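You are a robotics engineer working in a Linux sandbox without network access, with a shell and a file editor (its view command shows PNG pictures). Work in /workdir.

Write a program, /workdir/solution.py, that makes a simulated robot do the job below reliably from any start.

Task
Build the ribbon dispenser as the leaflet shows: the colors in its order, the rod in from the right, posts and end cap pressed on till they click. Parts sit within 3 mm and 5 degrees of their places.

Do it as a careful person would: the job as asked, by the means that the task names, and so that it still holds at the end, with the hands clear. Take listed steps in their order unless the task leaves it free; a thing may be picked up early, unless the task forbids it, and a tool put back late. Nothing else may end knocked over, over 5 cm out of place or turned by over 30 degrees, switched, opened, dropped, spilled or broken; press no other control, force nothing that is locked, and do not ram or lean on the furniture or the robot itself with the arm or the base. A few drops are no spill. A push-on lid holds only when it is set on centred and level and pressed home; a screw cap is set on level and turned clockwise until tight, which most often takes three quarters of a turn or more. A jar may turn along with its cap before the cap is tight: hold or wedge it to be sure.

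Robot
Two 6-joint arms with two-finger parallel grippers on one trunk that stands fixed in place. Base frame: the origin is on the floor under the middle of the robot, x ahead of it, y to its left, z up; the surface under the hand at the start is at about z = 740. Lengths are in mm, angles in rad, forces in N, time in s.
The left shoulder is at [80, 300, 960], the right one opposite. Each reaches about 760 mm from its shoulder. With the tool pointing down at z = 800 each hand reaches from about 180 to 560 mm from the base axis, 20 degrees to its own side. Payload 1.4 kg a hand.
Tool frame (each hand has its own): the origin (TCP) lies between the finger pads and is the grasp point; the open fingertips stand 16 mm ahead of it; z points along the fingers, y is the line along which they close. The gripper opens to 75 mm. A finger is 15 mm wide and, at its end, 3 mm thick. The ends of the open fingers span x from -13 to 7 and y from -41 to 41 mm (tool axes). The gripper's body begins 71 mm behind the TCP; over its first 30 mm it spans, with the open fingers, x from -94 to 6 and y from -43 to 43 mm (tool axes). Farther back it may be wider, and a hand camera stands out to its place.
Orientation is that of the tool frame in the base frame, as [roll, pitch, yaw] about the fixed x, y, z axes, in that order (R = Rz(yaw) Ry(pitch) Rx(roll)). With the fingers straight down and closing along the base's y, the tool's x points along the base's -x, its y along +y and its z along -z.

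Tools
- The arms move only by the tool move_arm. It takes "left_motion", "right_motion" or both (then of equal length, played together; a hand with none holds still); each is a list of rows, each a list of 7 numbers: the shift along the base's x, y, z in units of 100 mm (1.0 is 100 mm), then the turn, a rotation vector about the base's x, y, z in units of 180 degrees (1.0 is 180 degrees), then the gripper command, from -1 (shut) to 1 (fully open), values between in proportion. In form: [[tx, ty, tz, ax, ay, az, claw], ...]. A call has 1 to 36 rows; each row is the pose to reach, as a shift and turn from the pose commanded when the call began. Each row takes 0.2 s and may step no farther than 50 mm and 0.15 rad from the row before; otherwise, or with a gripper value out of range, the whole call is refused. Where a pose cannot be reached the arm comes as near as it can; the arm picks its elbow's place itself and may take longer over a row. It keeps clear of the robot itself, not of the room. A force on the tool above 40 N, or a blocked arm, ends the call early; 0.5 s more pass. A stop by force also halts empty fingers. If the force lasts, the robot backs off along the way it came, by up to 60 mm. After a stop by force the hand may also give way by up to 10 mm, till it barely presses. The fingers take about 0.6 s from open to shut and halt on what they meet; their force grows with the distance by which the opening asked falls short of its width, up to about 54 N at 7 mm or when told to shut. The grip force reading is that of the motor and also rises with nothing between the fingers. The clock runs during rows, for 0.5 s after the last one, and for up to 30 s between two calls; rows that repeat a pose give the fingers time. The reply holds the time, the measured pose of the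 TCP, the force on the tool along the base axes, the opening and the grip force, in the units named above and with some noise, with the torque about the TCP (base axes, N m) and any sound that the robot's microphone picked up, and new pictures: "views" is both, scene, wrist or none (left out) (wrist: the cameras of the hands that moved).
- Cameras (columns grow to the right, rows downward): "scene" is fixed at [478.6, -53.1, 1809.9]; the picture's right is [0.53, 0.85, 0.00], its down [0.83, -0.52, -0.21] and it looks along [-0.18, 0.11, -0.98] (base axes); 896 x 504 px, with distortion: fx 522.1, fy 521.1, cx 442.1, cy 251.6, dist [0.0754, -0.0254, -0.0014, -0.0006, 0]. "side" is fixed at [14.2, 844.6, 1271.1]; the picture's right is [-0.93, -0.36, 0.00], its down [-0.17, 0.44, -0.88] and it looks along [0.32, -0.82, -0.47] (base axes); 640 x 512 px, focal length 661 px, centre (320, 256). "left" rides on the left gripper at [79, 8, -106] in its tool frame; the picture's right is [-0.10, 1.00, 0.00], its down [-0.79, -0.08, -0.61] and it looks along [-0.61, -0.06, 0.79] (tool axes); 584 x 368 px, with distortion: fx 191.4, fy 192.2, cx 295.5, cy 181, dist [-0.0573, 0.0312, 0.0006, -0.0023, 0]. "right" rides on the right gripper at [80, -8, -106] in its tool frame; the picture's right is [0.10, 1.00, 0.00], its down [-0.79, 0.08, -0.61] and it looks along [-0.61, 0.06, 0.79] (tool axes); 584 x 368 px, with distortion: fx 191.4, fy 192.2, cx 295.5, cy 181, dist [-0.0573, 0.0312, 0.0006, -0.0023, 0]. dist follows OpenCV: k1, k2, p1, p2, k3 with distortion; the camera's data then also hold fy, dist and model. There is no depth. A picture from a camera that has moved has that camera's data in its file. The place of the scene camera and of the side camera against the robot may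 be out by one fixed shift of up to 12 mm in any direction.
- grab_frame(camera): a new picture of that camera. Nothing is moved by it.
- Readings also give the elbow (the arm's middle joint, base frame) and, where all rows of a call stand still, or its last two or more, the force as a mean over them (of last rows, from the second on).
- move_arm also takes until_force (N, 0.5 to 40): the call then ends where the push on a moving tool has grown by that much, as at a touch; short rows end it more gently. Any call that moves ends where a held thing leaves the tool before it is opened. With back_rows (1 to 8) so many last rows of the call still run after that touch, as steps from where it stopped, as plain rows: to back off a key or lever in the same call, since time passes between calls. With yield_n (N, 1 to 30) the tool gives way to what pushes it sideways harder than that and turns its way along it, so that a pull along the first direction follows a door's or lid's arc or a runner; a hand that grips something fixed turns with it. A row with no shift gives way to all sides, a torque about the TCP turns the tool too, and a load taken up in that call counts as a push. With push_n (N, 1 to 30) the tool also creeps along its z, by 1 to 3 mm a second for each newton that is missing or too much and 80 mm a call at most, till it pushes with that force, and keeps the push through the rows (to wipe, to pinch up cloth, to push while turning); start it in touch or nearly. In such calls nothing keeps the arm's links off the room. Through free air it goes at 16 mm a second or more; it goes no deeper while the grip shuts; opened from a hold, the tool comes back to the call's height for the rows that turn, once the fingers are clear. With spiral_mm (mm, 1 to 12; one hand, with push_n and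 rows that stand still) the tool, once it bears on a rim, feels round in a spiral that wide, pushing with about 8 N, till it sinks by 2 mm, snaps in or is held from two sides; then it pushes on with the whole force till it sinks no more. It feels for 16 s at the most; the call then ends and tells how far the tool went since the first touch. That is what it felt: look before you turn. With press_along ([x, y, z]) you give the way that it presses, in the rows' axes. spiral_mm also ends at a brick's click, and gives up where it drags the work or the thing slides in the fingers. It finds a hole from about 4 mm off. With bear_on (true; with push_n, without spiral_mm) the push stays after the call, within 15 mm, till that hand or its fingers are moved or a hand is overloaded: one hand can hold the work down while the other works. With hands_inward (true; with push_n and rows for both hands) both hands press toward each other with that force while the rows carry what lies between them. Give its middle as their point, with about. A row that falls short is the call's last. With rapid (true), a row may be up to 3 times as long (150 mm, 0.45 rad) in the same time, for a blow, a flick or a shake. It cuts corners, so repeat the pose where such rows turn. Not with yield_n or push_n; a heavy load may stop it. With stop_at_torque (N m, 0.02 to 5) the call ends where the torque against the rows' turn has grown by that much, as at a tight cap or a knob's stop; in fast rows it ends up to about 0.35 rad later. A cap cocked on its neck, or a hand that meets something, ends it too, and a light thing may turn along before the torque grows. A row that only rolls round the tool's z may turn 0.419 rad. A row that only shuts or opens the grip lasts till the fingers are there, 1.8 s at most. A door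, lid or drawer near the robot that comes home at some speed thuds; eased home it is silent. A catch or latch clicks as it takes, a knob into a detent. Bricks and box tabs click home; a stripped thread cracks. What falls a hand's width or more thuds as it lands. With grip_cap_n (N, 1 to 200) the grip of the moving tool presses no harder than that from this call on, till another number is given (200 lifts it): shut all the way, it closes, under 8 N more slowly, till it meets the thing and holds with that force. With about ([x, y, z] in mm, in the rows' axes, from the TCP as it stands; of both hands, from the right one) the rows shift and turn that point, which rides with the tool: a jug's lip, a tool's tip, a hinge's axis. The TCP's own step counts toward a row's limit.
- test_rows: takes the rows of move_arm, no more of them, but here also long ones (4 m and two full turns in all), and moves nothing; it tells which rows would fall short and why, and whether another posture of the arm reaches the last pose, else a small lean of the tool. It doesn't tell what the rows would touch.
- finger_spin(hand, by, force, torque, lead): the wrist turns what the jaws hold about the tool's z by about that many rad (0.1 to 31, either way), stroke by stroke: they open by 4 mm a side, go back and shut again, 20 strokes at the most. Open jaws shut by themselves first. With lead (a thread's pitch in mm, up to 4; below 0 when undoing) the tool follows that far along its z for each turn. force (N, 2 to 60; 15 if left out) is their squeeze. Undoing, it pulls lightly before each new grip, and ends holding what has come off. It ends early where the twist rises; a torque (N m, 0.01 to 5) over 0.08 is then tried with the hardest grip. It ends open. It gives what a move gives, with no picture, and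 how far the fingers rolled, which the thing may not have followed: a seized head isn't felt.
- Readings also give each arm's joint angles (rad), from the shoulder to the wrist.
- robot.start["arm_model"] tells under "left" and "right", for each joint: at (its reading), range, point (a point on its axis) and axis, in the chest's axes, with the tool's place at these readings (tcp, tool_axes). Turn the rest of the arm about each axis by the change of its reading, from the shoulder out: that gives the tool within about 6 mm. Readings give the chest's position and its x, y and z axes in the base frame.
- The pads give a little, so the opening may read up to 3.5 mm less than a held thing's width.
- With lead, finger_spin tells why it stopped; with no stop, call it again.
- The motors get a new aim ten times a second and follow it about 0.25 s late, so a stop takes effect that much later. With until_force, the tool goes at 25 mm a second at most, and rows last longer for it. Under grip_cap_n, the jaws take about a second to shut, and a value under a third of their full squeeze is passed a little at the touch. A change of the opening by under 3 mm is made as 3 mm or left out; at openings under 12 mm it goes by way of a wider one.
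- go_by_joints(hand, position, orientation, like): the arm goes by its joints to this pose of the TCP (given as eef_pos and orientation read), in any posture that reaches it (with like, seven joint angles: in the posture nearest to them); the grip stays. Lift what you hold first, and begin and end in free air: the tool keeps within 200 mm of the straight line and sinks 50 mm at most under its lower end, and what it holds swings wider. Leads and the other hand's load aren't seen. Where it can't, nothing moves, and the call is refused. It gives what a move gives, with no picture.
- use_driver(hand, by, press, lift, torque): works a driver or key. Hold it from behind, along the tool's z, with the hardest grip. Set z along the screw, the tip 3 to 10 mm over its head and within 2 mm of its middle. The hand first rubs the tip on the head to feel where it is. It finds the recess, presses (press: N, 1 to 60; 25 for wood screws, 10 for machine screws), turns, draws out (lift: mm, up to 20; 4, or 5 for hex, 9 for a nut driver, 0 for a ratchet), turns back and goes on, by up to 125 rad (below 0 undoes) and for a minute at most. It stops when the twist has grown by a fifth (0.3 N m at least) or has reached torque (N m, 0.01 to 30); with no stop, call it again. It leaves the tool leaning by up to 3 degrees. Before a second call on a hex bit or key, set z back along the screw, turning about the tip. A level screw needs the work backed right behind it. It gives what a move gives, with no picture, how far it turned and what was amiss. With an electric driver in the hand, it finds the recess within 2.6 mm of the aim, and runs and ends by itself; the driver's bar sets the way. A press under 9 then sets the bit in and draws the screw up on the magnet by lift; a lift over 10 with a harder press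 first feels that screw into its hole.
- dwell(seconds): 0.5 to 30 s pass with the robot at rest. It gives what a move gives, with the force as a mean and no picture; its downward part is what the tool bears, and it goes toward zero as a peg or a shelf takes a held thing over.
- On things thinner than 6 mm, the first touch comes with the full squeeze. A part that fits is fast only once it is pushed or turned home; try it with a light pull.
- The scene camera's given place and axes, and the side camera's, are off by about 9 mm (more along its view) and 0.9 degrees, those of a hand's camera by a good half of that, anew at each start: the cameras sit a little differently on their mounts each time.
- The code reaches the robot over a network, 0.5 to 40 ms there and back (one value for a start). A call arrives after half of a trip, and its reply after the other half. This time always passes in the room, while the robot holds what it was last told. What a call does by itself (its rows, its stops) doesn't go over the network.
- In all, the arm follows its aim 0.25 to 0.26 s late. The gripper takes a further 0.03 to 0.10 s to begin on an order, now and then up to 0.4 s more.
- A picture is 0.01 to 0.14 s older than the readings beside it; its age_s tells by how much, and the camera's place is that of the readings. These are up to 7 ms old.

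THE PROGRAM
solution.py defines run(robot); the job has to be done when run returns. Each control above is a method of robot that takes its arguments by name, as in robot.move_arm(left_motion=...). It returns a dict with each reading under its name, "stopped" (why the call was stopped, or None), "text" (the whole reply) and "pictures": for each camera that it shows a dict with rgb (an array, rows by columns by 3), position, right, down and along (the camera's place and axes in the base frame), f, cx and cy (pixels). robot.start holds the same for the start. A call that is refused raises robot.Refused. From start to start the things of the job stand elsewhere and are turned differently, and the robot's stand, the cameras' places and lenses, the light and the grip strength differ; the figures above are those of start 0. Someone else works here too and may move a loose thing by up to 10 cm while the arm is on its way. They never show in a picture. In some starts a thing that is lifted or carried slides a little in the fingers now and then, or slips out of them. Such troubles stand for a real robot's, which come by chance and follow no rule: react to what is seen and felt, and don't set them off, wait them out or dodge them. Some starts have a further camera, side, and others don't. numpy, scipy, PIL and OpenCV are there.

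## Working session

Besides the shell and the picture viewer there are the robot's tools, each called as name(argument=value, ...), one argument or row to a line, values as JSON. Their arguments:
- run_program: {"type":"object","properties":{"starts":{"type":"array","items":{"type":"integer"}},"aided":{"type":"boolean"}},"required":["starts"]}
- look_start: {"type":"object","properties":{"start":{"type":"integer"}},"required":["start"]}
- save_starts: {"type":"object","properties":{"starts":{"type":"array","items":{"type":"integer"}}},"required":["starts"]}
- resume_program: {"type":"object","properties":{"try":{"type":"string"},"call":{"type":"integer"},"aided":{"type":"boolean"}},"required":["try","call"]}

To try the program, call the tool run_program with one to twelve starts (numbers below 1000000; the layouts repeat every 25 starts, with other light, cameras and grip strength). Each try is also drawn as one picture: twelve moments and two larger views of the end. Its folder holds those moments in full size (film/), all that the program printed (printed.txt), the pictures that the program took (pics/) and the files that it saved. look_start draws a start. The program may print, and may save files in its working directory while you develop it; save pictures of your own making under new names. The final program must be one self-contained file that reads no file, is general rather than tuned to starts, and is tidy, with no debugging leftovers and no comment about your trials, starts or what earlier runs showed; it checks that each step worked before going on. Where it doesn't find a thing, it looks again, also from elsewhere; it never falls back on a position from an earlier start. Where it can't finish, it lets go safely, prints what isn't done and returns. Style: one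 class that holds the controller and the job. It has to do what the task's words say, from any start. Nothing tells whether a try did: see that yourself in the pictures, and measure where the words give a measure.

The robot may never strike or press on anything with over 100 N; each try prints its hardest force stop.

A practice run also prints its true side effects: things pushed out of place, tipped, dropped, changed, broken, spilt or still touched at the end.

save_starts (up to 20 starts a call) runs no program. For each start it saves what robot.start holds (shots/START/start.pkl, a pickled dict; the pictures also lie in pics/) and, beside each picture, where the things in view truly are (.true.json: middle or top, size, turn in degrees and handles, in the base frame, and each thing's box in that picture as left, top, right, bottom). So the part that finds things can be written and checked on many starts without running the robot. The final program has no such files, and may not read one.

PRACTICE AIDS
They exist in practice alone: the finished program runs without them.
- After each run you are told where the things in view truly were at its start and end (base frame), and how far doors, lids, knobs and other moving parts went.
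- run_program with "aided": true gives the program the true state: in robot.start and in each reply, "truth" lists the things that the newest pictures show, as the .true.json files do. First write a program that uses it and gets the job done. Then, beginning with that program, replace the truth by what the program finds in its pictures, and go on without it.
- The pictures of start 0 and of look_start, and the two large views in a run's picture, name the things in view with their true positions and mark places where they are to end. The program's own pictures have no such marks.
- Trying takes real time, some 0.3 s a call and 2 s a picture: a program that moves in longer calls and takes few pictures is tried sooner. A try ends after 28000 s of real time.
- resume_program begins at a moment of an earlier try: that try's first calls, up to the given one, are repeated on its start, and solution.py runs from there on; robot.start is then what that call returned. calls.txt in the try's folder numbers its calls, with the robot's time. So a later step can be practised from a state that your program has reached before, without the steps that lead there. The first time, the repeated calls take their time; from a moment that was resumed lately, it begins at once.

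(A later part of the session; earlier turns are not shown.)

```bash
cd /workdir && sed -n 1,380p src/e_control.py
```

```text
# ---------------------------------------------------------------- the controller and the job

class Halt(Exception):
    """Something did not go as planned."""


class Builder:
    """Moves the arms, keeps track of the parts and builds the dispenser."""

    PICK_SPARE, FREE_SPARE = 16, 9

    def __init__(self, robot):
        self.robot, self.belief, self.random = robot, Belief(), np.random.default_rng(0)
        self.left, self.right = self.arms = Arm("left", 1), Arm("right", -1)
        for arm in self.arms:
            self.belief.add(arm, arm.spread)
        self.hands = [body for arm in self.arms for body in [arm] + arm.fingers]
        self.read(robot.start)
        self.cameras = {name: Body(name) for name in ("scene", "side") if name in robot.start["pictures"]}
        for name, camera in self.cameras.items():
            self.belief.put(camera, Picture(robot.start["pictures"][name]).pose)
            self.belief.loosen(camera, sigma((9, 9, 13), 0.7))
        for arm in self.arms:
            mount = inv(chain(arm.side, arm.q)[0]) @ Picture(robot.start["pictures"][arm.name]).pose
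            self.belief.put(arm.camera, arm.pose @ mount, arm)
            self.belief.forget(arm)
        self.trunk, self.leaflet = Body("trunk", trunk_shape()), Body("leaflet", leaflet_shape())
        self.leaflet.lost, self.order, self.edge, self.wall = True, None, None, -540.0
        self.base = base()
        self.spool_board, self.rod_board = Part("spool board", spool_board_shape()), Part("rod board", rod_board_shape())
        self.dividers, self.spools = [divider() for _ in RACK_X], {colour: spool(colour) for colour in RIBBONS}
        self.rod, self.cap, self.bar, self.posts = rod(), cap(), bar(), [post(), post()]
        self.parts = [self.base, self.spool_board, self.rod_board, self.bar, self.rod, *self.dividers, *self.spools.values(),
                      self.cap, *self.posts]
        for part in self.parts:
            self.belief.put(part, flat((400, 0, TABLE), 0))
        self.seats, self.shunned, self.credible, self.confused = [], [], 65.0, False

    # ------------------------------------------------------------ moving

    def other(self, arm):
        return self.left if arm is self.right else self.right

    def call(self, control, **arguments):
        try:
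            self.read(getattr(self.robot, control)(**arguments))
        except self.robot.Refused as refusal:
            self.reply = self.reply | {"stopped": f"{control} was refused: {refusal}"}

    def read(self, reply):
        self.reply = reply
        click = any(line.startswith("heard") and ("snap" in line or "click" in line) for line in reply.get("text", "").splitlines())
        for arm in self.arms:
            turn = Rotation.from_euler("xyz", reply[arm.name + "_orientation"]).as_matrix()
            self.belief.moved(arm, joints(arm.side, frame(reply[arm.name + "_eef_pos"], turn)))
            arm.set_width(reply[arm.name + "_grip_width"])
            if click and arm.seat:
                arm.seat.clicked = True

    def play(self, aims):
        """Command lists of joint angles, one list for each moving arm."""
        paths = {arm: [arm.command] + list(path) for arm, path in aims.items()}
        rows = {arm: [] for arm in aims}
        for k in range(len(next(iter(aims.values())))):
            moves = [gap(chain(arm.side, path[k])[0], chain(arm.side, path[k + 1])[0]) for arm, path in paths.items()]
            cuts = int(max(1, *(np.ceil(max(np.linalg.norm(d[:3]) / 42, np.linalg.norm(d[3:]) / 0.13)) for d in moves)))
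            for arm, path in paths.items():
                rows[arm] += list(np.linspace(path[k], path[k + 1], cuts + 1)[1:])
        for first in range(0, len(rows[arm]), 36):
            motions = {}
            for arm in aims:
                begin, motion = chain(arm.side, arm.command)[0], []
                for arm.command in rows[arm][first:first + 36]:
                    M = chain(arm.side, arm.command)[0]
                    turn = rotvec(M[:3, :3] @ begin[:3, :3].T)
                    motion.append(np.r_[(M - begin)[:3, 3] / 100, turn / np.pi, arm.opening / 37.5 - 1].tolist())
                motions[arm.name + "_motion"] = motion
            self.call("move_arm", views="none", **motions)
            if self.reply["stopped"] or "out of reach" in self.reply["text"]:
                for arm in aims:
                    arm.command, arm.astray = arm.q, True
                raise Halt(self.reply["stopped"] or "a pose was out of reach")
            if any(map(self.emptied, self.arms)):
                raise Halt("a part has slipped out of the fingers")

    def emptied(self, arm):
        return arm.held and arm.width < 0.6 * arm.grasp

    def lead(self, arm, path):
        """Commands that take the readings along a path of joint angles, against the joints' friction and the arm's load."""
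        last, aims = arm.q, []
        for arm.aim in path:
            arm.heading = np.clip(arm.heading + (arm.aim - last) / 0.002, -1, 1)
            aims.append(arm.aim + arm.droop + arm.friction * arm.heading + arm.yielding(arm.aim, arm.load))
            last = arm.aim
        return aims

    def follow(self, arm, path, free=True):
        """Go along a path of joint angles. In free air, learn from how far each joint rests behind its aim."""
        self.play({arm: self.lead(arm, path + path[-1:])})
        if free:
            behind = np.clip(path[-1] - arm.q, -0.015, 0.015)
            arm.droop += 0.25 * behind
            arm.friction = np.clip(arm.friction + 0.1 * behind * arm.heading, 0.001, 0.02)

    def line(self, arm, M, pace, begin=None):
        """The joint angles along the tool's straight way to frame M, `pace` mm apart."""
        begin = arm.pose if begin is None else begin
        shift, turn = M[:3, 3] - begin[:3, 3], rotvec(M[:3, :3] @ begin[:3, :3].T)
        count = int(max(1, np.ceil(np.linalg.norm(shift) / pace), np.ceil(np.linalg.norm(turn) / 0.1)))
        return [arm.readings_for(frame(begin[:3, 3] + t * shift, rot(t * turn) @ begin[:3, :3])) for t in np.arange(1, count + 1) / count]

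    def glide(self, arm, M, pace=12.0, free=True):
        self.follow(arm, self.line(arm, M, pace), free)

    def home_in(self, arm, M, within, lowest=-np.inf):
        """Correct a small miss of frame M until it is `within` bounds along the room's axes, and not lower than `lowest`."""
        for tries in range(4):
            miss = arm.place - M[:3, 3]
            if np.all(np.abs(miss) < within) and miss[2] > lowest:
                return True
            if tries == 3 or np.linalg.norm(miss) > 5:
                return False
            self.glide(arm, shifted(M, -0.3 * tries * miss), 4, False)

    def relax(self, *arms):
        """Stop pressing on whatever the hands touch."""
        for arm in arms:
            arm.aim, arm.heading, arm.load = arm.q, np.zeros(6), np.zeros(6)
        self.play({arm: np.linspace(arm.command, arm.q + arm.droop, 4)[1:] for arm in arms})

    def push(self, forces):
        """Let hands, each where it was last sent, push with the given forces."""
        aims = {}
        for arm, force in forces.items():
            change = arm.yielding(arm.aim, np.r_[force, 0, 0, 0] - arm.load)
            arm.load, aims[arm] = np.r_[force, 0, 0, 0], [arm.command + t * change for t in (0.25, 0.5, 0.75, 1, 1)]
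        self.play(aims)

    def jump(self, arm, q):
        """Go to joint angles by the robot's own way, after which the command is known exactly."""
        M = chain(arm.side, q)[0]
        turn = Rotation.from_matrix(M[:3, :3]).as_euler("xyz")
        self.call("go_by_joints", hand=arm.name, position=M[:3, 3].tolist(), orientation=turn.tolist())
        if self.reply["stopped"]:
            arm.command, arm.astray = arm.q, True
            raise Halt(self.reply["stopped"])
        arm.command, arm.astray = q, False

    def grip(self, arm, opening):
        arm.opening = float(np.clip(opening, 0, 75))
        self.play({arm: [arm.command] * 2})

    def ground(self, *without):
        """The ground that the hands keep clear of; a fallen part that is not yet located may be anywhere near its last place."""
        doubts = [Body("doubt", [box((-110, 110), (-110, 110), (0, 75), "unknown")], flat((*part.place[:2], TABLE), 0))
                  for part in self.parts if part.stray and not part.sure and part not in without]
        return Ground([body for body in self.things() if body not in without and body.parent not in self.arms] + doubts, self.wall, self.shunned)

    def headroom(self, arm, frames, ground):
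        """How far the hand and what it holds are above a safe height, at each of some tool frames."""
        points = hand_points(round(min(arm.width, arm.opening)), round(max(arm.width, arm.opening)))[0]
        if arm.held:
            points = np.r_[points, apply(arm.held.local, arm.held.points)]
        return ground.clearance(np.array(frames), points, np.zeros(len(points), bool), WIDE)

    def above(self, arm, M, ground):
        return shifted(M, EZ * max(0, -self.headroom(arm, [M], ground)[0]))

    def distance(self, arm, path, others=None):
        """The least distance between an arm along a path and the other arm, as it stands or along `others`."""
        other = self.other(arm)
        own = np.concatenate([arm.balls(q) for q in path])
        rest = np.concatenate([other.balls(q) for q in others or [other.q]])
        return np.min(np.linalg.norm(own[:, None, :3] - rest[:, :3], axis=2) - own[:, 3:] - rest[:, 3])

    def route(self, arm, M, ground):
        """The joint angles on the way up, across and down to a safe height over frame M."""
        hover = self.above(arm, M, ground)
        ends = [self.above(arm, arm.pose, ground), hover]
        for _ in range(12):
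            a, b = (arm.readings_for(end) for end in ends)
            lack = -self.headroom(arm, [arm.tool(q) for q in np.linspace(a, b, 2 + int(np.abs(b - a).max() / 0.06))], ground).min()
            if lack < 3:
                break
            level = min(end[2, 3] for end in ends) + lack
            ends = [shifted(end, EZ * max(0, level - end[2, 3])) for end in ends]
        steps = int(np.ceil(max(np.abs(b - a).max() / 0.12, np.abs(b - a)[:3].max() / 0.075)))
        return self.line(arm, ends[0], 25) + list(np.linspace(a, b, steps + 1)[1:]) + self.line(arm, hover, 20, ends[1])

    def travel(self, arm, M, opening=None):
        """Go to a safe height over frame M. The other arm makes way if it has to."""
        if opening is not None:
            self.rise(arm)
            arm.opening = float(min(opening, 75))
        path = self.route(arm, M, self.ground())
        if self.distance(arm, path + [arm.readings_for(M)]) < 30 and not self.other(arm).held:
            self.park(self.other(arm))
        self.follow(arm, path)

    def rise(self, arm):
        M = self.above(arm, arm.pose, self.ground())
        if M[2, 3] > arm.place[2] + 5:
            self.glide(arm, M, 9, False)

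    def parking(self, arm):
        swing, radius = (55 * DEG, 250) if arm is self.left else (-30 * DEG, 205)
        return frame(arm.shoulder[:3, 3] + rot(EZ * swing) @ (radius, 0, 10), hand_axes(swing))

    def park(self, arm):
        M = self.parking(arm)
        if np.linalg.norm(arm.place - M[:3, 3]) > 30:
            ground = self.ground()
            back = shifted(self.above(arm, arm.pose, ground), (0, 30 * arm.side, 40))
            path = self.line(arm, self.above(arm, arm.pose, ground), 25) + [arm.readings_for(back)]
            self.follow(arm, path + list(np.linspace(path[-1], arm.readings_for(M), 8)[1:]))

    # ------------------------------------------------------------ looking

    def things(self):
        return [body for body in [self.trunk, self.leaflet] + self.parts if not any(link.lost for link in body.line())]

    def scene(self, picture, *also):
        """All that is known to be in the room of a picture; `also` counts as known, with what rides on it."""
        things = self.things()
        things += [part for part in self.parts if part not in things and (part in also or part.parent in also and not part.lost)]
        return things + picture.hands

    def shoot(self, camera):
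        picture = Picture(self.robot.grab_frame(camera=camera.name)["pictures"][camera.name], camera, self.hands)
        arm = camera.parent
        if arm and arm.views < 6 and not arm.held:
            arm.views += 1
            self.belief.see(picture, arm.fingers, self.scene(picture))
        return picture

    def merit(self, picture, part, share, count):
        """How much of a picture speaks for a part where it is believed to be, given the share of its edges that was found."""
        return count * (2 * share - 1) + colour_gain(picture, part, [body for body in self.scene(picture) if body is not part])

    def suppose(self, pictures, part, M, ground):
        """Try a guess at a part's frame against some pictures, and give its merit. With only one, the part has to lie on the ground."""
        group = [part] + [body for body in self.parts if body.parent is part and not body.lost]

        def fit(M, shift, turn, pictures, limit):
            self.belief.put(part, M)
            self.belief.loosen(part, part.play(shift, turn))
            return [self.belief.see(picture, group, self.scene(picture, part), limit=limit if picture is pictures[0] else 5 * limit)
                    for picture in pictures]

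        spread = ((6, 6, 0.1), (0.03, 0.03, 4), pictures[:1], 8.0) if part.level else ((4, 4, 2), (3, 3, 12), pictures[:1], 4.5)
        if fit(M, *spread)[0][0] < 0.5:
            return 0.0
        if part.level:
            fits = fit(flat((*part.place[:2], TABLE), yaw_of(part.pose)), (40, 40, 0.1), (0.03, 0.03, 5), pictures, 4.5)
        elif len(pictures) == 1:
            fits = fit(ground.landing(part, unit(part.place - pictures[0].camera.place)), (15, 15, 0.5), (1.5, 1.5, 8), pictures, 4.5)
        else:
            fit(part.pose, 12, 12, pictures, 6.0)
            fits = fit(part.pose, 2, 3, pictures, 4.5)
        if max(share for share, _ in fits) < 0.55:
            return 0.0
        return sum(self.merit(picture, part, *found) for picture, found in zip(pictures, fits))

    def find(self, pictures, part, beat=4.0, within=np.inf):
        """Search pictures for a part, `within` so many mm of where it was, with more than a given merit. Gives whether it was found."""
        twins = [body.place for body in self.things() if body.name == part.name and body is not part]
        was, ground, before, best = part.pose, self.ground(part), self.belief.copy(), None
        for k, picture in enumerate(pictures):
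            frames = guesses(picture, part, [body for body in self.scene(picture) if part not in body.line()])
            for M in [was][:len(pictures) - 1] + [M for M in frames if np.linalg.norm((M - was)[:2, 3]) < within][:40]:
                merit = self.suppose(pictures[k:] + pictures[:k], part, M, ground)
                if merit > beat and all(np.linalg.norm(part.place - twin) > 12 for twin in twins):
                    beat, best, seen = merit, self.belief.copy(), inv(picture.camera.pose) @ part.pose
                self.belief.restore(before)
        if best:
            if not part.level or part.lost or not self.belief.fuse(part, picture.camera, seen):
                self.confused |= part.sure and part in (self.spool_board, self.rod_board)
                self.belief.restore(best)
            part.lost, part.sure = False, len(pictures) > 1 or not part.stray and np.linalg.norm(part.place - picture.camera.place) < 370
        return best is not None

    def check(self, picture, part):
        """Whether a picture bears out where a part is. One that fails is unsure, and lost if it fails again.

        One that was borne out from elsewhere after failing is trusted from then on, since gloss can hide edges from one side.
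        """
        scene = self.scene(picture)
        if part.parent in self.arms:
            if part is not self.rod or picture.camera.parent is not part.parent:
                for size in (1, 3):
                    slack = part.play((4, 0.3 / size, 4), (0.5 / size, 8, 0.5 / size), part.parent.pose) * size
                    if self.belief.confirm(picture, part, scene, slack)[0] >= 0.5:
                        break
            return True
        share, count = self.belief.confirm(picture, part, scene, self.slack(part))
        if part.sure and (share >= 0.42 or count < 3 * FEW_EDGES):
            return True
        if part.sure and not part.level:
            part.sure, part.doubted = np.linalg.norm(part.place - part.doubted) < 3, part.place
            return part.sure
        part.stray |= share < 0.5 and not part.level
        beat = (1.12 if part.level else 1.3) * max(self.merit(picture, part, share, count), 0) + 4
        if self.find([picture], part, beat, 30 if share >= 0.5 and not part.level else np.inf):
            return part.sure
        part.lost = share < 0.5 and count > 3 * FEW_EDGES and not part.sure
        part.sure = share >= (0.25 if part.sure else 0.5)
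        return part.sure

    def study(self, picture, focus=()):
        """Fit everything to a picture, what shows largest first, and check the parts in `focus`. Gives those of them that fail."""
        missed = []
        for part in sorted(self.parts, key=lambda part: (not part.level, not part.sure, -picture.extent(part))):
            if part in focus and not part.lost:
                missed += [] if self.check(picture, part) else [part]
            elif part in self.things() and all(link.sure for link in part.line() if link in self.parts) and not (part is self.rod and part.parent in self.arms):
                scene = self.scene(picture)
                share, count = self.belief.see(picture, [part], scene, 0.65)
                if part.level and share < 0.3 and count > 60 and self.belief.confirm(picture, part, scene, self.slack(part))[0] < 0.5:
                    self.find([picture], part, 20)
        self.confused |= any(arm.oddness() > self.credible for arm in self.arms)
        return missed

    def slack(self, part):
        return part.play((7, 7, 0.05), (0.01, 0.01, 3)) if part.level else part.play((5, 5, 2), (4, 4, 8))

    def look(self, arm, *focus):
        for part in self.study(self.shoot(arm.camera), focus):
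            raise Halt(f"the {part.name} is not where it was")

    def vantage(self, arm, points, far, subject=None, shun=(), partner=None):
        """The cost and the frame of the best place from which a hand's camera sees some points on a subject, so `far` away.

        It would rather not look along the directions in `shun`, and keeps clear of the other arm on its path `partner`.
        """
        target, other, ground = np.mean(points, 0), self.other(arm), self.ground()
        *turns, slant, aside = self.random.uniform((-180, -50, -20, 8, -35), (180, 0, 20, 36, 35), (4000, 5)).T * DEG
        distance, frames = self.random.uniform(*far, len(slant)), np.tile(np.eye(4), (len(slant), 1, 1))
        frames[:, :3, :3] = Rotation.from_euler("ZYX", np.transpose(turns)).as_matrix() @ TOOL_DOWN
        sight = (frames[:, :3, :3] @ unit(np.c_[-np.tan(slant), np.tan(aside), np.ones_like(slant)])[..., None])[..., 0]
        frames[:, :3, 3] = target - frames[:, :3, :3] @ arm.camera.local[:3, 3] - distance[:, None] * sight
        cost = ground.costs(arm, frames, 75, 75, steep=0.2) + np.abs(joints(arm.side, frames) - arm.q).max(1) / 2
        cost += distance / 120 + 2 * aside ** 2 + 4 * (slant - 0.4) ** 2 + sum(3 * (sight @ way) ** 2 for way in shun)
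        good = np.flatnonzero(np.isfinite(cost))
        good = good[ground.clearance(frames[good], *hand_points(75, 75), WIDE) > 0]
        scene = [body for body in self.things() + self.hands if subject not in body.line()]
        best, here, looks, apart = (np.inf, None), (arm.local, arm.width), 0, min(30, self.distance(arm, [arm.q]) - 5)
        for k in good[np.argsort(cost[good])][:400]:
            if cost[k] >= best[0] or looks > 60:
                break
            if partner and self.distance(arm, [arm.readings_for(frames[k])], partner) < 30:
                continue
            if other.held and self.distance(arm, self.route(arm, frames[k], ground)) < apart:
                continue
            arm.local, looks = frames[k], looks + 1
            arm.set_width(75)
            sights, seen = points - arm.camera.place, apply(inv(arm.camera.pose), points)
            outside = np.any(np.abs(seen[:, :2]) > seen[:, 2:] * HAND_FIELD, 1)
            hidden = np.mean(outside | (cast(scene, arm.camera.place, unit(sights))[0] < np.linalg.norm(sights, axis=1) - 8))
            best = min(best, (cost[k] + 5 * hidden, frames[k]), key=lambda option: option[0])
            arm.local = here[0]
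            arm.set_width(here[1])
        return best

    def view(self, point, arms=None, far=(170, 260), subject=None, shun=(EX / 2, EY / 2), size=12):
        """Take the camera of a free hand to where it sees all within `size` of a point well. Gives a picture from there, or None."""
        points = point + grid((-size, 0, size), (-size, 0, size), [6])
        options = [(*self.vantage(arm, points, far, subject, shun), arm) for arm in arms or self.arms if not arm.held]
        _, M, arm = min(options, key=lambda option: option[0], default=(0, None, None))
        if M is not None:
            self.travel(arm, M, 75)
            return self.shoot(arm.camera)

    def pictures(self, near=None):
        """Pictures from one place after another, for as long as something is being searched."""
        spots = [None] + [np.array([x, y, TABLE]) for x in (400, 580) for y in (0, 300, -250)] + [None]
        for spot in spots if near is None else [near] + spots:
            if spot is None:
```

```bash
cd /workdir && sed -n 381,733p src/e_control.py
```

```text
                for arm in self.arms:
                    self.park(arm)
                for camera in self.cameras.values():
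                    picture = self.shoot(camera)
                    self.study(picture)
                    yield picture
            elif picture := self.view(spot, far=(280, 350), shun=(EX, EY), size=120):
                self.study(picture)
                yield picture

    def pinpoint(self, part):
        """Look at a part that may lie anyhow from three sides, and fit it to all of the pictures."""
        pictures, sights = [], []
        for _ in range(3):
            if picture := self.view(part.place, subject=part, shun=sights):
                self.study(picture)
                pictures.append(picture.freeze())
                sights.append(unit(part.place - picture.camera.place))
        part.lost = not self.find(pictures, part, 12, 90)
        self.belief.loosen(part, part.play(1, 0.5))

    def locate(self, part):
        """Make sure of where a part is, searching for it if it is lost."""
        search = self.pictures(np.r_[part.place[:2], TABLE + 10])
        for _ in range(6):
            if part.lost and not any(self.find([picture], part) for picture in search):
                break
            if part.stray and not part.sure:
                self.pinpoint(part)
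            elif not part.sure and (picture := self.view(part.place, subject=part)):
                self.study(picture, [part])
            if part.sure:
                return
        raise Halt(f"the {part.name} is nowhere to be seen")

    def stock(self, board, parts, places):
        """Expect parts at their places on a board."""
        for part, place in zip(parts, places):
            self.belief.put(part, board.pose @ frame(place), board)
            self.belief.loosen(part, part.play(0.5, 0.4))
            part.lost, part.sure = False, True

    def survey(self):
        """Find the boards, the base and the leaflet, and read the colours."""
        self.stock(self.spool_board, self.dividers, [(x, RACK_Y, BOARD_TOP + DIVIDER_HALF[2]) for x in RACK_X])
        self.stock(self.rod_board, (self.rod, self.bar, self.cap), (ROD_REST, BAR_REST, CAP_REST))
        drawn = np.array([[on_sheet(u + du, v + dv) for u, v in bay for du, dv in grid((-3, 0, 3), (-5, 0, 5))] for bay in SHEET_SPOOLS])
        nested = np.array([grid((x - 6, x, x + 6), (NEST_Y - 8, NEST_Y, NEST_Y + 8), [NEST_Z + 20]) for x in NEST_X])
        nests = None
        for picture in self.pictures():
            if not self.order:
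                M, match = find_leaflet(picture)
                if match > 0.55:
                    self.belief.put(self.leaflet, M, None if picture.camera.parent else picture.camera)
                    self.leaflet.lost = False
                    self.order = ribbon_order(picture, self.scene(picture), apply(M, drawn))
            for part in self.parts[2::-1]:
                if part.lost:
                    self.find([picture], part)
            if not self.spool_board.lost and not nests:
                nests = ribbon_order(picture, self.scene(picture), apply(self.spool_board.pose, nested))
                self.stock(self.spool_board, [self.spools[colour] for colour in nests or ()], [(x, NEST_Y, NEST_Z) for x in NEST_X])
            if self.order and not any(part.lost for part in self.parts[:3]):
                break
        else:
            raise Halt("the leaflet, the base and the two boards were not all found")
        for part in self.parts:
            if part.lost:
                self.find([picture], part)
        self.calibrate()

    def calibrate(self):
        """Let each hand's camera see a board and the base. Where the cameras have come to disagree, what they told is forgotten first."""
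        if self.confused:
            self.credible, self.confused = 1.3 * self.credible, False
            for arm in self.arms:
                self.belief.forget(arm)
            for part in self.parts:
                if part.parent is None:
                    self.belief.loosen(part, 1.5 * self.slack(part))
                    part.sure = False
        for arm, part in ((self.right, self.rod_board), (self.right, self.base), (self.left, self.spool_board), (self.left, self.base)):
            if picture := self.view(part.place + 20 * EZ, [arm], (260, 325), part, (1.5 * EX, 1.5 * EY), 100):
                self.study(picture, [part])
        self.edge = min(apply(board.pose, board.points)[:, 0].min() for board in self.parts[1:3])
        self.wall = (self.spool_board.place + self.rod_board.place)[1] / 2 - BENCH_HALF

    # ------------------------------------------------------------ handling

    def take(self, arm, part, hold, width, spare=PICK_SPARE):
        """Close a hand on a part; `hold` is the tool's frame in the part's."""
        planned, ground = part.pose, self.ground(part)
        while spare > self.FREE_SPARE and ground.clearance((planned @ hold)[None], *hand_points(width, min(width + spare, 75)), TIGHT)[0] <= 0:
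            spare -= 1
        self.shunned.append(planned @ hold)
        self.travel(arm, planned @ hold, width + spare)
        for _ in range(3):
            expected = inv(arm.pose) @ part.pose
            self.look(arm, part)
            moved = gap(planned, part.nearest(part.pose, planned))
            if np.linalg.norm(moved[:3]) > 15 or np.linalg.norm(moved[3:]) > 0.2:
                raise Halt(f"the {part.name} lies otherwise than was thought")
            M = part.nearest(part.pose, planned) @ hold
            hover = shifted(M, EZ * (arm.place[2] - M[2, 3]))
            if np.linalg.norm(gap(expected, inv(arm.pose) @ part.pose)[:3]) < 5:
                break
            self.glide(arm, hover)
        lowest = min(self.ground(part).clearance(M[None], *hand_points(width, min(width + spare, 75)), TIGHT)[0] + 0.3, 2)
        for _ in range(3):
            near = shifted(M, 8 * EZ)
            self.follow(arm, self.line(arm, hover, 12) + self.line(arm, near, 12, hover) + self.line(arm, M, 4, near), False)
            if self.home_in(arm, M, (2.5, 2.5, 1.6), -max(lowest, 0.3)):
                break
            hover = shifted(M, 14 * EZ)
        else:
            self.rise(arm)
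            part.sure = False
            raise Halt(f"the hand does not get to the {part.name}")
        self.grip(arm, 0)
        if not width - 4.5 < arm.width < width + 2.5:
            self.let_go(arm, width + spare - arm.width)
            part.sure = False
            raise Halt(f"the fingers did not close on the {part.name}")
        off = gap(arm.pose, M) * (1, 0, 1, 0, 1, 0)
        self.belief.put(part, arm.pose @ nudge(off) @ inv(hold), arm)
        self.belief.loosen(part, part.play((1, 0.3, 1), (0.5, 1.5, 0.5), arm.pose))
        arm.held, arm.grasp, arm.mishaps = part, arm.width, 0
        self.shunned.pop()

    def let_go(self, arm, spare, pose=None, seat=None):
        """Open the fingers by `spare` and rise from the part, which is left at about `pose`, or in a seat."""
        part, opening, arm.held, arm.seat = arm.held, arm.width + spare, None, None
        if part:
            part.stray = False
        if seat and seat.drop:
            self.grip(arm, arm.width + 3.5)
        if seat:
            self.belief.put(part, part.nearest(self.base.pose @ seat.local, part.pose), self.base)
            self.belief.loosen(part, part.play(*seat.rattle, self.base.pose @ seat.local))
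        elif part:
            self.belief.put(part, part.pose if pose is None else pose)
            self.belief.loosen(part, part.play((3, 3, 0.05), (0.01, 0.01, 2)) if part is self.base else part.play((3, 3, 0.3), (1, 1, 5)))
        self.grip(arm, opening)
        if arm.load.any():
            self.relax(arm)
        self.rise(arm)

    def carry(self, arm, planned, goal):
        """The tool's frame that puts the held part at `goal`, as near to the frame `planned` as the part's symmetry allows."""
        part = arm.held
        return part.nearest(goal, planned @ part.local) @ inv(part.local)

    def set_down(self, arm, M, rest, topples=False):
        """Leave the held part in the frame `rest`, with the tool at about M. There it stays, unless it `topples`."""
        part = arm.held
        self.travel(arm, M)
        self.look(arm, part)
        floor = apply(rest, part.points)[:, 2].min()
        M = shifted(M, EZ * (floor - apply(M @ part.local, part.points)[:, 2].min()))
        near = shifted(M, 4 * EZ)
        self.follow(arm, self.line(arm, near, 10) + self.line(arm, shifted(M, -1.5 * EZ), 2, near), False)
        lying = part.nearest(rest, part.pose)
        self.let_go(arm, self.PICK_SPARE, frame(np.r_[part.place[:2], lying[2, 3]], lying[:3, :3]))
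        part.sure, part.stray = False, topples
        if not topples:
            self.look(arm, part)

    def put_aside(self, arm, topple=False):
        """Leave the held part in an open place: in one of its stances or, if need be, at a slant from which it topples into one."""
        part = arm.held
        self.rise(arm)
        rests = self.rests(part, part.stances)
        if topple := topple or np.isinf(self.delivery(arm, rests[:, None], self.PICK_SPARE)[0]):
            slants = [frame(R=TOOL_DOWN) @ turned(EX, side) @ turned(EY, lean) @ part.local for side in (-25, 25) for lean in (-30, 0, 30)]
            rests = self.rests(part, [part.grounded(frame(R=M[:3, :3])) for M in slants], 60)
        cost, k, M = self.delivery(arm, rests[:, None], self.PICK_SPARE)
        if np.isinf(cost):
            raise Halt(f"there is no room to put the {part.name} down")
        self.set_down(arm, M, rests[k], topple)

    def delivery(self, arm, courses, spare, push=None):
        """Of some courses of frames for the held part, the one that the hand follows best: its cost, its number and the tool's last frame."""
        if not len(courses):
            return np.inf, None, None
        part, ground, width = arm.held, self.ground(), round(arm.width)
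        tools = np.array(courses)[:, :, None] @ part.turns @ inv(part.local)
        cost = ground.costs(arm, tools.reshape(-1, 4, 4), width, min(width + spare, 75), push).reshape(tools.shape[:3]).mean(1)
        k, turn = np.unravel_index(cost.argmin(), cost.shape)
        return cost.min(), k, tools[k, -1, turn]

    def rests(self, part, stances, room=0):
        """Some frames in which a part can be left for a while, with so much `room`, away from the base and from the rod's way in."""
        ground = self.ground(part)
        spots = np.c_[self.random.uniform(10, 260, 900) + self.edge, self.random.normal((part.place + self.base.place)[1] / 2, 180, 900)]
        spots = spots[np.abs(spots[:, 1]) < 600]
        frames = np.array([flat((*spot, 0), self.random.uniform(0, 2 * np.pi)) @ stance for spot in spots for stance in stances])
        points = apply_all(frames, part.points)
        x, y = np.abs(apply(inv(self.base.pose), points)[..., :2] - (0, SLOT_Y)).transpose(2, 0, 1)
        free = (points[..., 0] > self.edge) & (np.abs(points[..., 1] - self.wall - BENCH_HALF) < BENCH_HALF - 100)
        free &= (y > 45) & ((x > BASE_HALF[0] + 25) | (y > BASE_HALF[1] + SLOT_Y + 20))
        return ground.rests(part, frames[free.all(1) & (ground.space(frames[:, :2, 3]) >= room) & (frames[:, 0, 3] >= self.edge + room)])[:160]

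    def course(self, seat):
        """The frames that a part passes with the hand on it, from before its first gate to where it is let go."""
        return [self.base.pose @ seat.before(left) for left in ([seat.drop] if seat.way[2] else np.linspace(seat.gates[0] + 25, 0, 3))]

    def thrust(self, seat):
        """The direction in which a part is pressed into its seat, if it is."""
        return self.base.pose[:3, :3] @ seat.way if seat.clicks else None

    def plan(self, part, seat):
        """The next move that brings a part to its seat, by as few and as easy regrips as can be.

        Gives the hand, its frame in the part's, the width held, the tool's frame at the end, and where the part rests then, if it does.
        If the part can be taken but no way leads on from there, the tool's frame is None.
        """
        ground, course = self.ground(part), self.course(seat)

        def table(poses, spare, push=None):
            return (np.array(column) for column in zip(*(ground.holds(arm, part, poses, spare, push) for arm in self.arms)))

        engaged = self.engaged(part, seat)
        (wide, wide_turn), (take, take_turn) = table([part.pose], self.PICK_SPARE), table([part.pose], self.FREE_SPARE)
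        take_turn = np.where(wide < take + 2, wide_turn, take_turn)
        take = np.minimum(wide, take + 2) + part.demerits + self.random.uniform(0, 0.1, take.shape)
        fit, fit_turn = table(course[-1:] if engaged else course, self.FREE_SPARE, self.thrust(seat))
        fit[[arm.name not in seat.arms for arm in self.arms]] = np.inf
        a, j = np.unravel_index(np.argmin(take + fit), take.shape)
        best, end, rest = (take + fit)[a, j], course[-1] @ part.turns[fit_turn[a, j]] @ part.grips[j], None
        rests = self.rests(part, part.stances) if best > 6.5 and not engaged else ()
        if len(rests):
            cost, turn = (np.array(column) for column in zip(*(table([pose], self.PICK_SPARE) for pose in rests)))
            askew = cost[:, :, None] + part.askew
            detour = sum(np.linalg.norm(rests[:, :3, 3] - end[:3, 3], axis=1) for end in (part.pose, course[-1])) / 400
            leave = askew.min(3) + (np.where(np.abs(rests[:, 2, 2]) > 0.9, 2.3, 3.8) + detour)[:, None, None]
            again = cost + part.demerits
            onward = (again + fit).min((1, 2))
            hops = np.array([(row + leave).min((1, 2)) for row in again])
            for _ in range(2):
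                onward = np.minimum(onward, (hops + onward).min(1))
            total = take + leave + onward[:, None, None]
            if total.min() < best:
                k, a, j = np.unravel_index(total.argmin(), total.shape)
                i = askew[k, a, j].argmin()
                best, end, rest = total.min(), rests[k] @ part.turns[turn[k, a, i]] @ part.grips[i], rests[k]
        if np.isinf(best):
            (a, j), end = np.unravel_index(take.argmin(), take.shape), None
        if np.isinf(take[a, j]):
            raise Halt(f"no hand can take the {part.name}")
        return self.arms[a], part.turns[take_turn[a, j]] @ part.grips[j], part.widths[j], end, rest

    def prepare(self, part, seat):
        """Put a part where a hand can take it in a grip that suits its seat. Gives the plan for that last move."""
        for _ in range(6):
            self.locate(part)
            arm, hold, width, end, rest = self.plan(part, seat)
            if rest is None and end is not None:
                return arm, hold, width, end
            self.take(arm, part, hold, width)
            self.rise(arm)
            if end is None:
                self.put_aside(arm, part.axis is None)
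            else:
                self.set_down(arm, end, rest)
        raise Halt(f"the {part.name} would not lie as it was put down")

    def watch(self, arm, seat, path):
        """Post the other hand where its camera sees the held part from the side, at the mouth of a seat, while `arm` goes along a path.

        Gives that hand, or None.
        """
        other, part = self.other(arm), arm.held
        if other.held:
            return None
        ahead = (part.points @ part.pose[:3, :3].T) @ self.base.pose[:3, :3] @ seat.way
        points = apply(part.pose, part.points[ahead > max(ahead.max() - 60, 0.3 * ahead.max())])
        M = self.vantage(other, points, (140, 330), part, arm.pose[:3, ::2].T, path)[1]
        if M is not None:
            self.travel(other, M, 75)
            return other

    def offset(self, part, seat):
        """How far a part's leading end is from home along the seat's way, and how far off that line (base axes)."""
        home = self.base.pose @ seat.before(0)
        tip = seat.way * np.max(part.points @ seat.way)
        off = apply(inv(home), apply(part.pose @ inv(part.nearest(home, part.pose)) @ home, tip)) - tip
        return -off @ seat.way, off - seat.way * (off @ seat.way)

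    def engaged(self, part, seat):
        """Whether a part is on its way into a seat, past the first gate."""
        left, aside = self.offset(part, seat)
        return -5 < left < seat.gates[0] - 3 and np.linalg.norm(aside) < 6 and self.misfit(part, seat)[1] < 12

    def misfit(self, part, seat):
        """How far a part is from a seat, in mm and degrees."""
        off = gap(part.nearest(self.base.pose @ seat.local, part.pose), part.pose)
        return np.linalg.norm(off[:3]), np.linalg.norm(off[3:]) / DEG

    def insert(self, arm, seat, planned):
        """Lead the held part through the gates of its seat, trying again a little to the side wherever it bears on a rim.

        If there is a doubt about how it is held, the other hand's camera watches it at the first gate.
        """
        part, arm.seat, eyes = arm.held, seat, [arm]
        doubtful, watched, hold = part is self.rod or part.stray, False, part.local

        def aim(left, aside=0):
            return self.carry(arm, planned, self.base.pose @ seat.before(left, aside))

        def look():
            self.belief.loosen(self.base, self.base.play((0.5, 0.5, 0), (0, 0, 0.2)))
            self.belief.loosen(part, part.play((1, 0.1, 1), (0.3, 1, 0.3), arm.pose))
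            for eye in eyes:
                self.look(eye, self.base, part)
            slid = gap(hold, part.nearest(part.local, hold))
            if np.linalg.norm(slid[:3]) > 15 or np.linalg.norm(slid[3:]) > 8 * DEG:
                part.stray = True
                raise Halt(f"the {part.name} has slid in the fingers")

        for gate in [gate for gate in seat.gates if gate < self.offset(part, seat)[0] + 3]:
            first, drift, halt = gate == seat.gates[0], np.zeros(3), gate + seat.halt
            for attempt in range(12):
                aside = rot(seat.way * attempt * 2.4) @ np.roll(seat.way, 1) * seat.search * np.sqrt(max(attempt - 2, 0))
                if first and doubtful and not watched:
                    self.glide(arm, aim(halt + 12), 8, False)
                    watcher = self.watch(arm, seat, [arm.readings_for(aim(left)) for left in (halt + 15, gate - 10)])
                    eyes, watched = [arm] + [watcher] * bool(watcher), True
                    look()
                    halt = gate + seat.halt
                if attempt or first:
                    self.glide(arm, aim(halt, aside), 5, not attempt and not watched)
                    if first and attempt in (0, 1, 2, 4, 8):
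                        look()
                    for _ in range(2):
                        if np.linalg.norm(self.offset(part, seat)[1] - aside) > 1.2:
                            self.glide(arm, aim(halt - 1, aside), 4, False)
                before, past = aim(halt - 2, aside - drift), aim(max(gate - 7 - attempt / 2, seat.drop), aside - drift)
                self.follow(arm, self.line(arm, before, 8) + self.line(arm, past, 2.5, before), False)
                left, off = self.offset(part, seat)
                if left < gate - 2.5:
                    break
                if left > gate + 10 and (watched or not first):
                    raise Halt(f"the {part.name} is caught on its way in")
                drift, halt = np.clip(drift + 0.5 * (off - aside), -3, 3), max(gate, left) + seat.halt
                doubtful |= attempt > 0 or left > gate + 3
            else:
                raise Halt(f"the {part.name} does not find its way in")
            if len(eyes) > 1:
                self.park(eyes.pop())
        self.glide(arm, aim(seat.drop or -1.5), 5, False)
        if seat.drop:
            self.home_in(arm, aim(seat.drop), (1.5, 0.8, 3))
```

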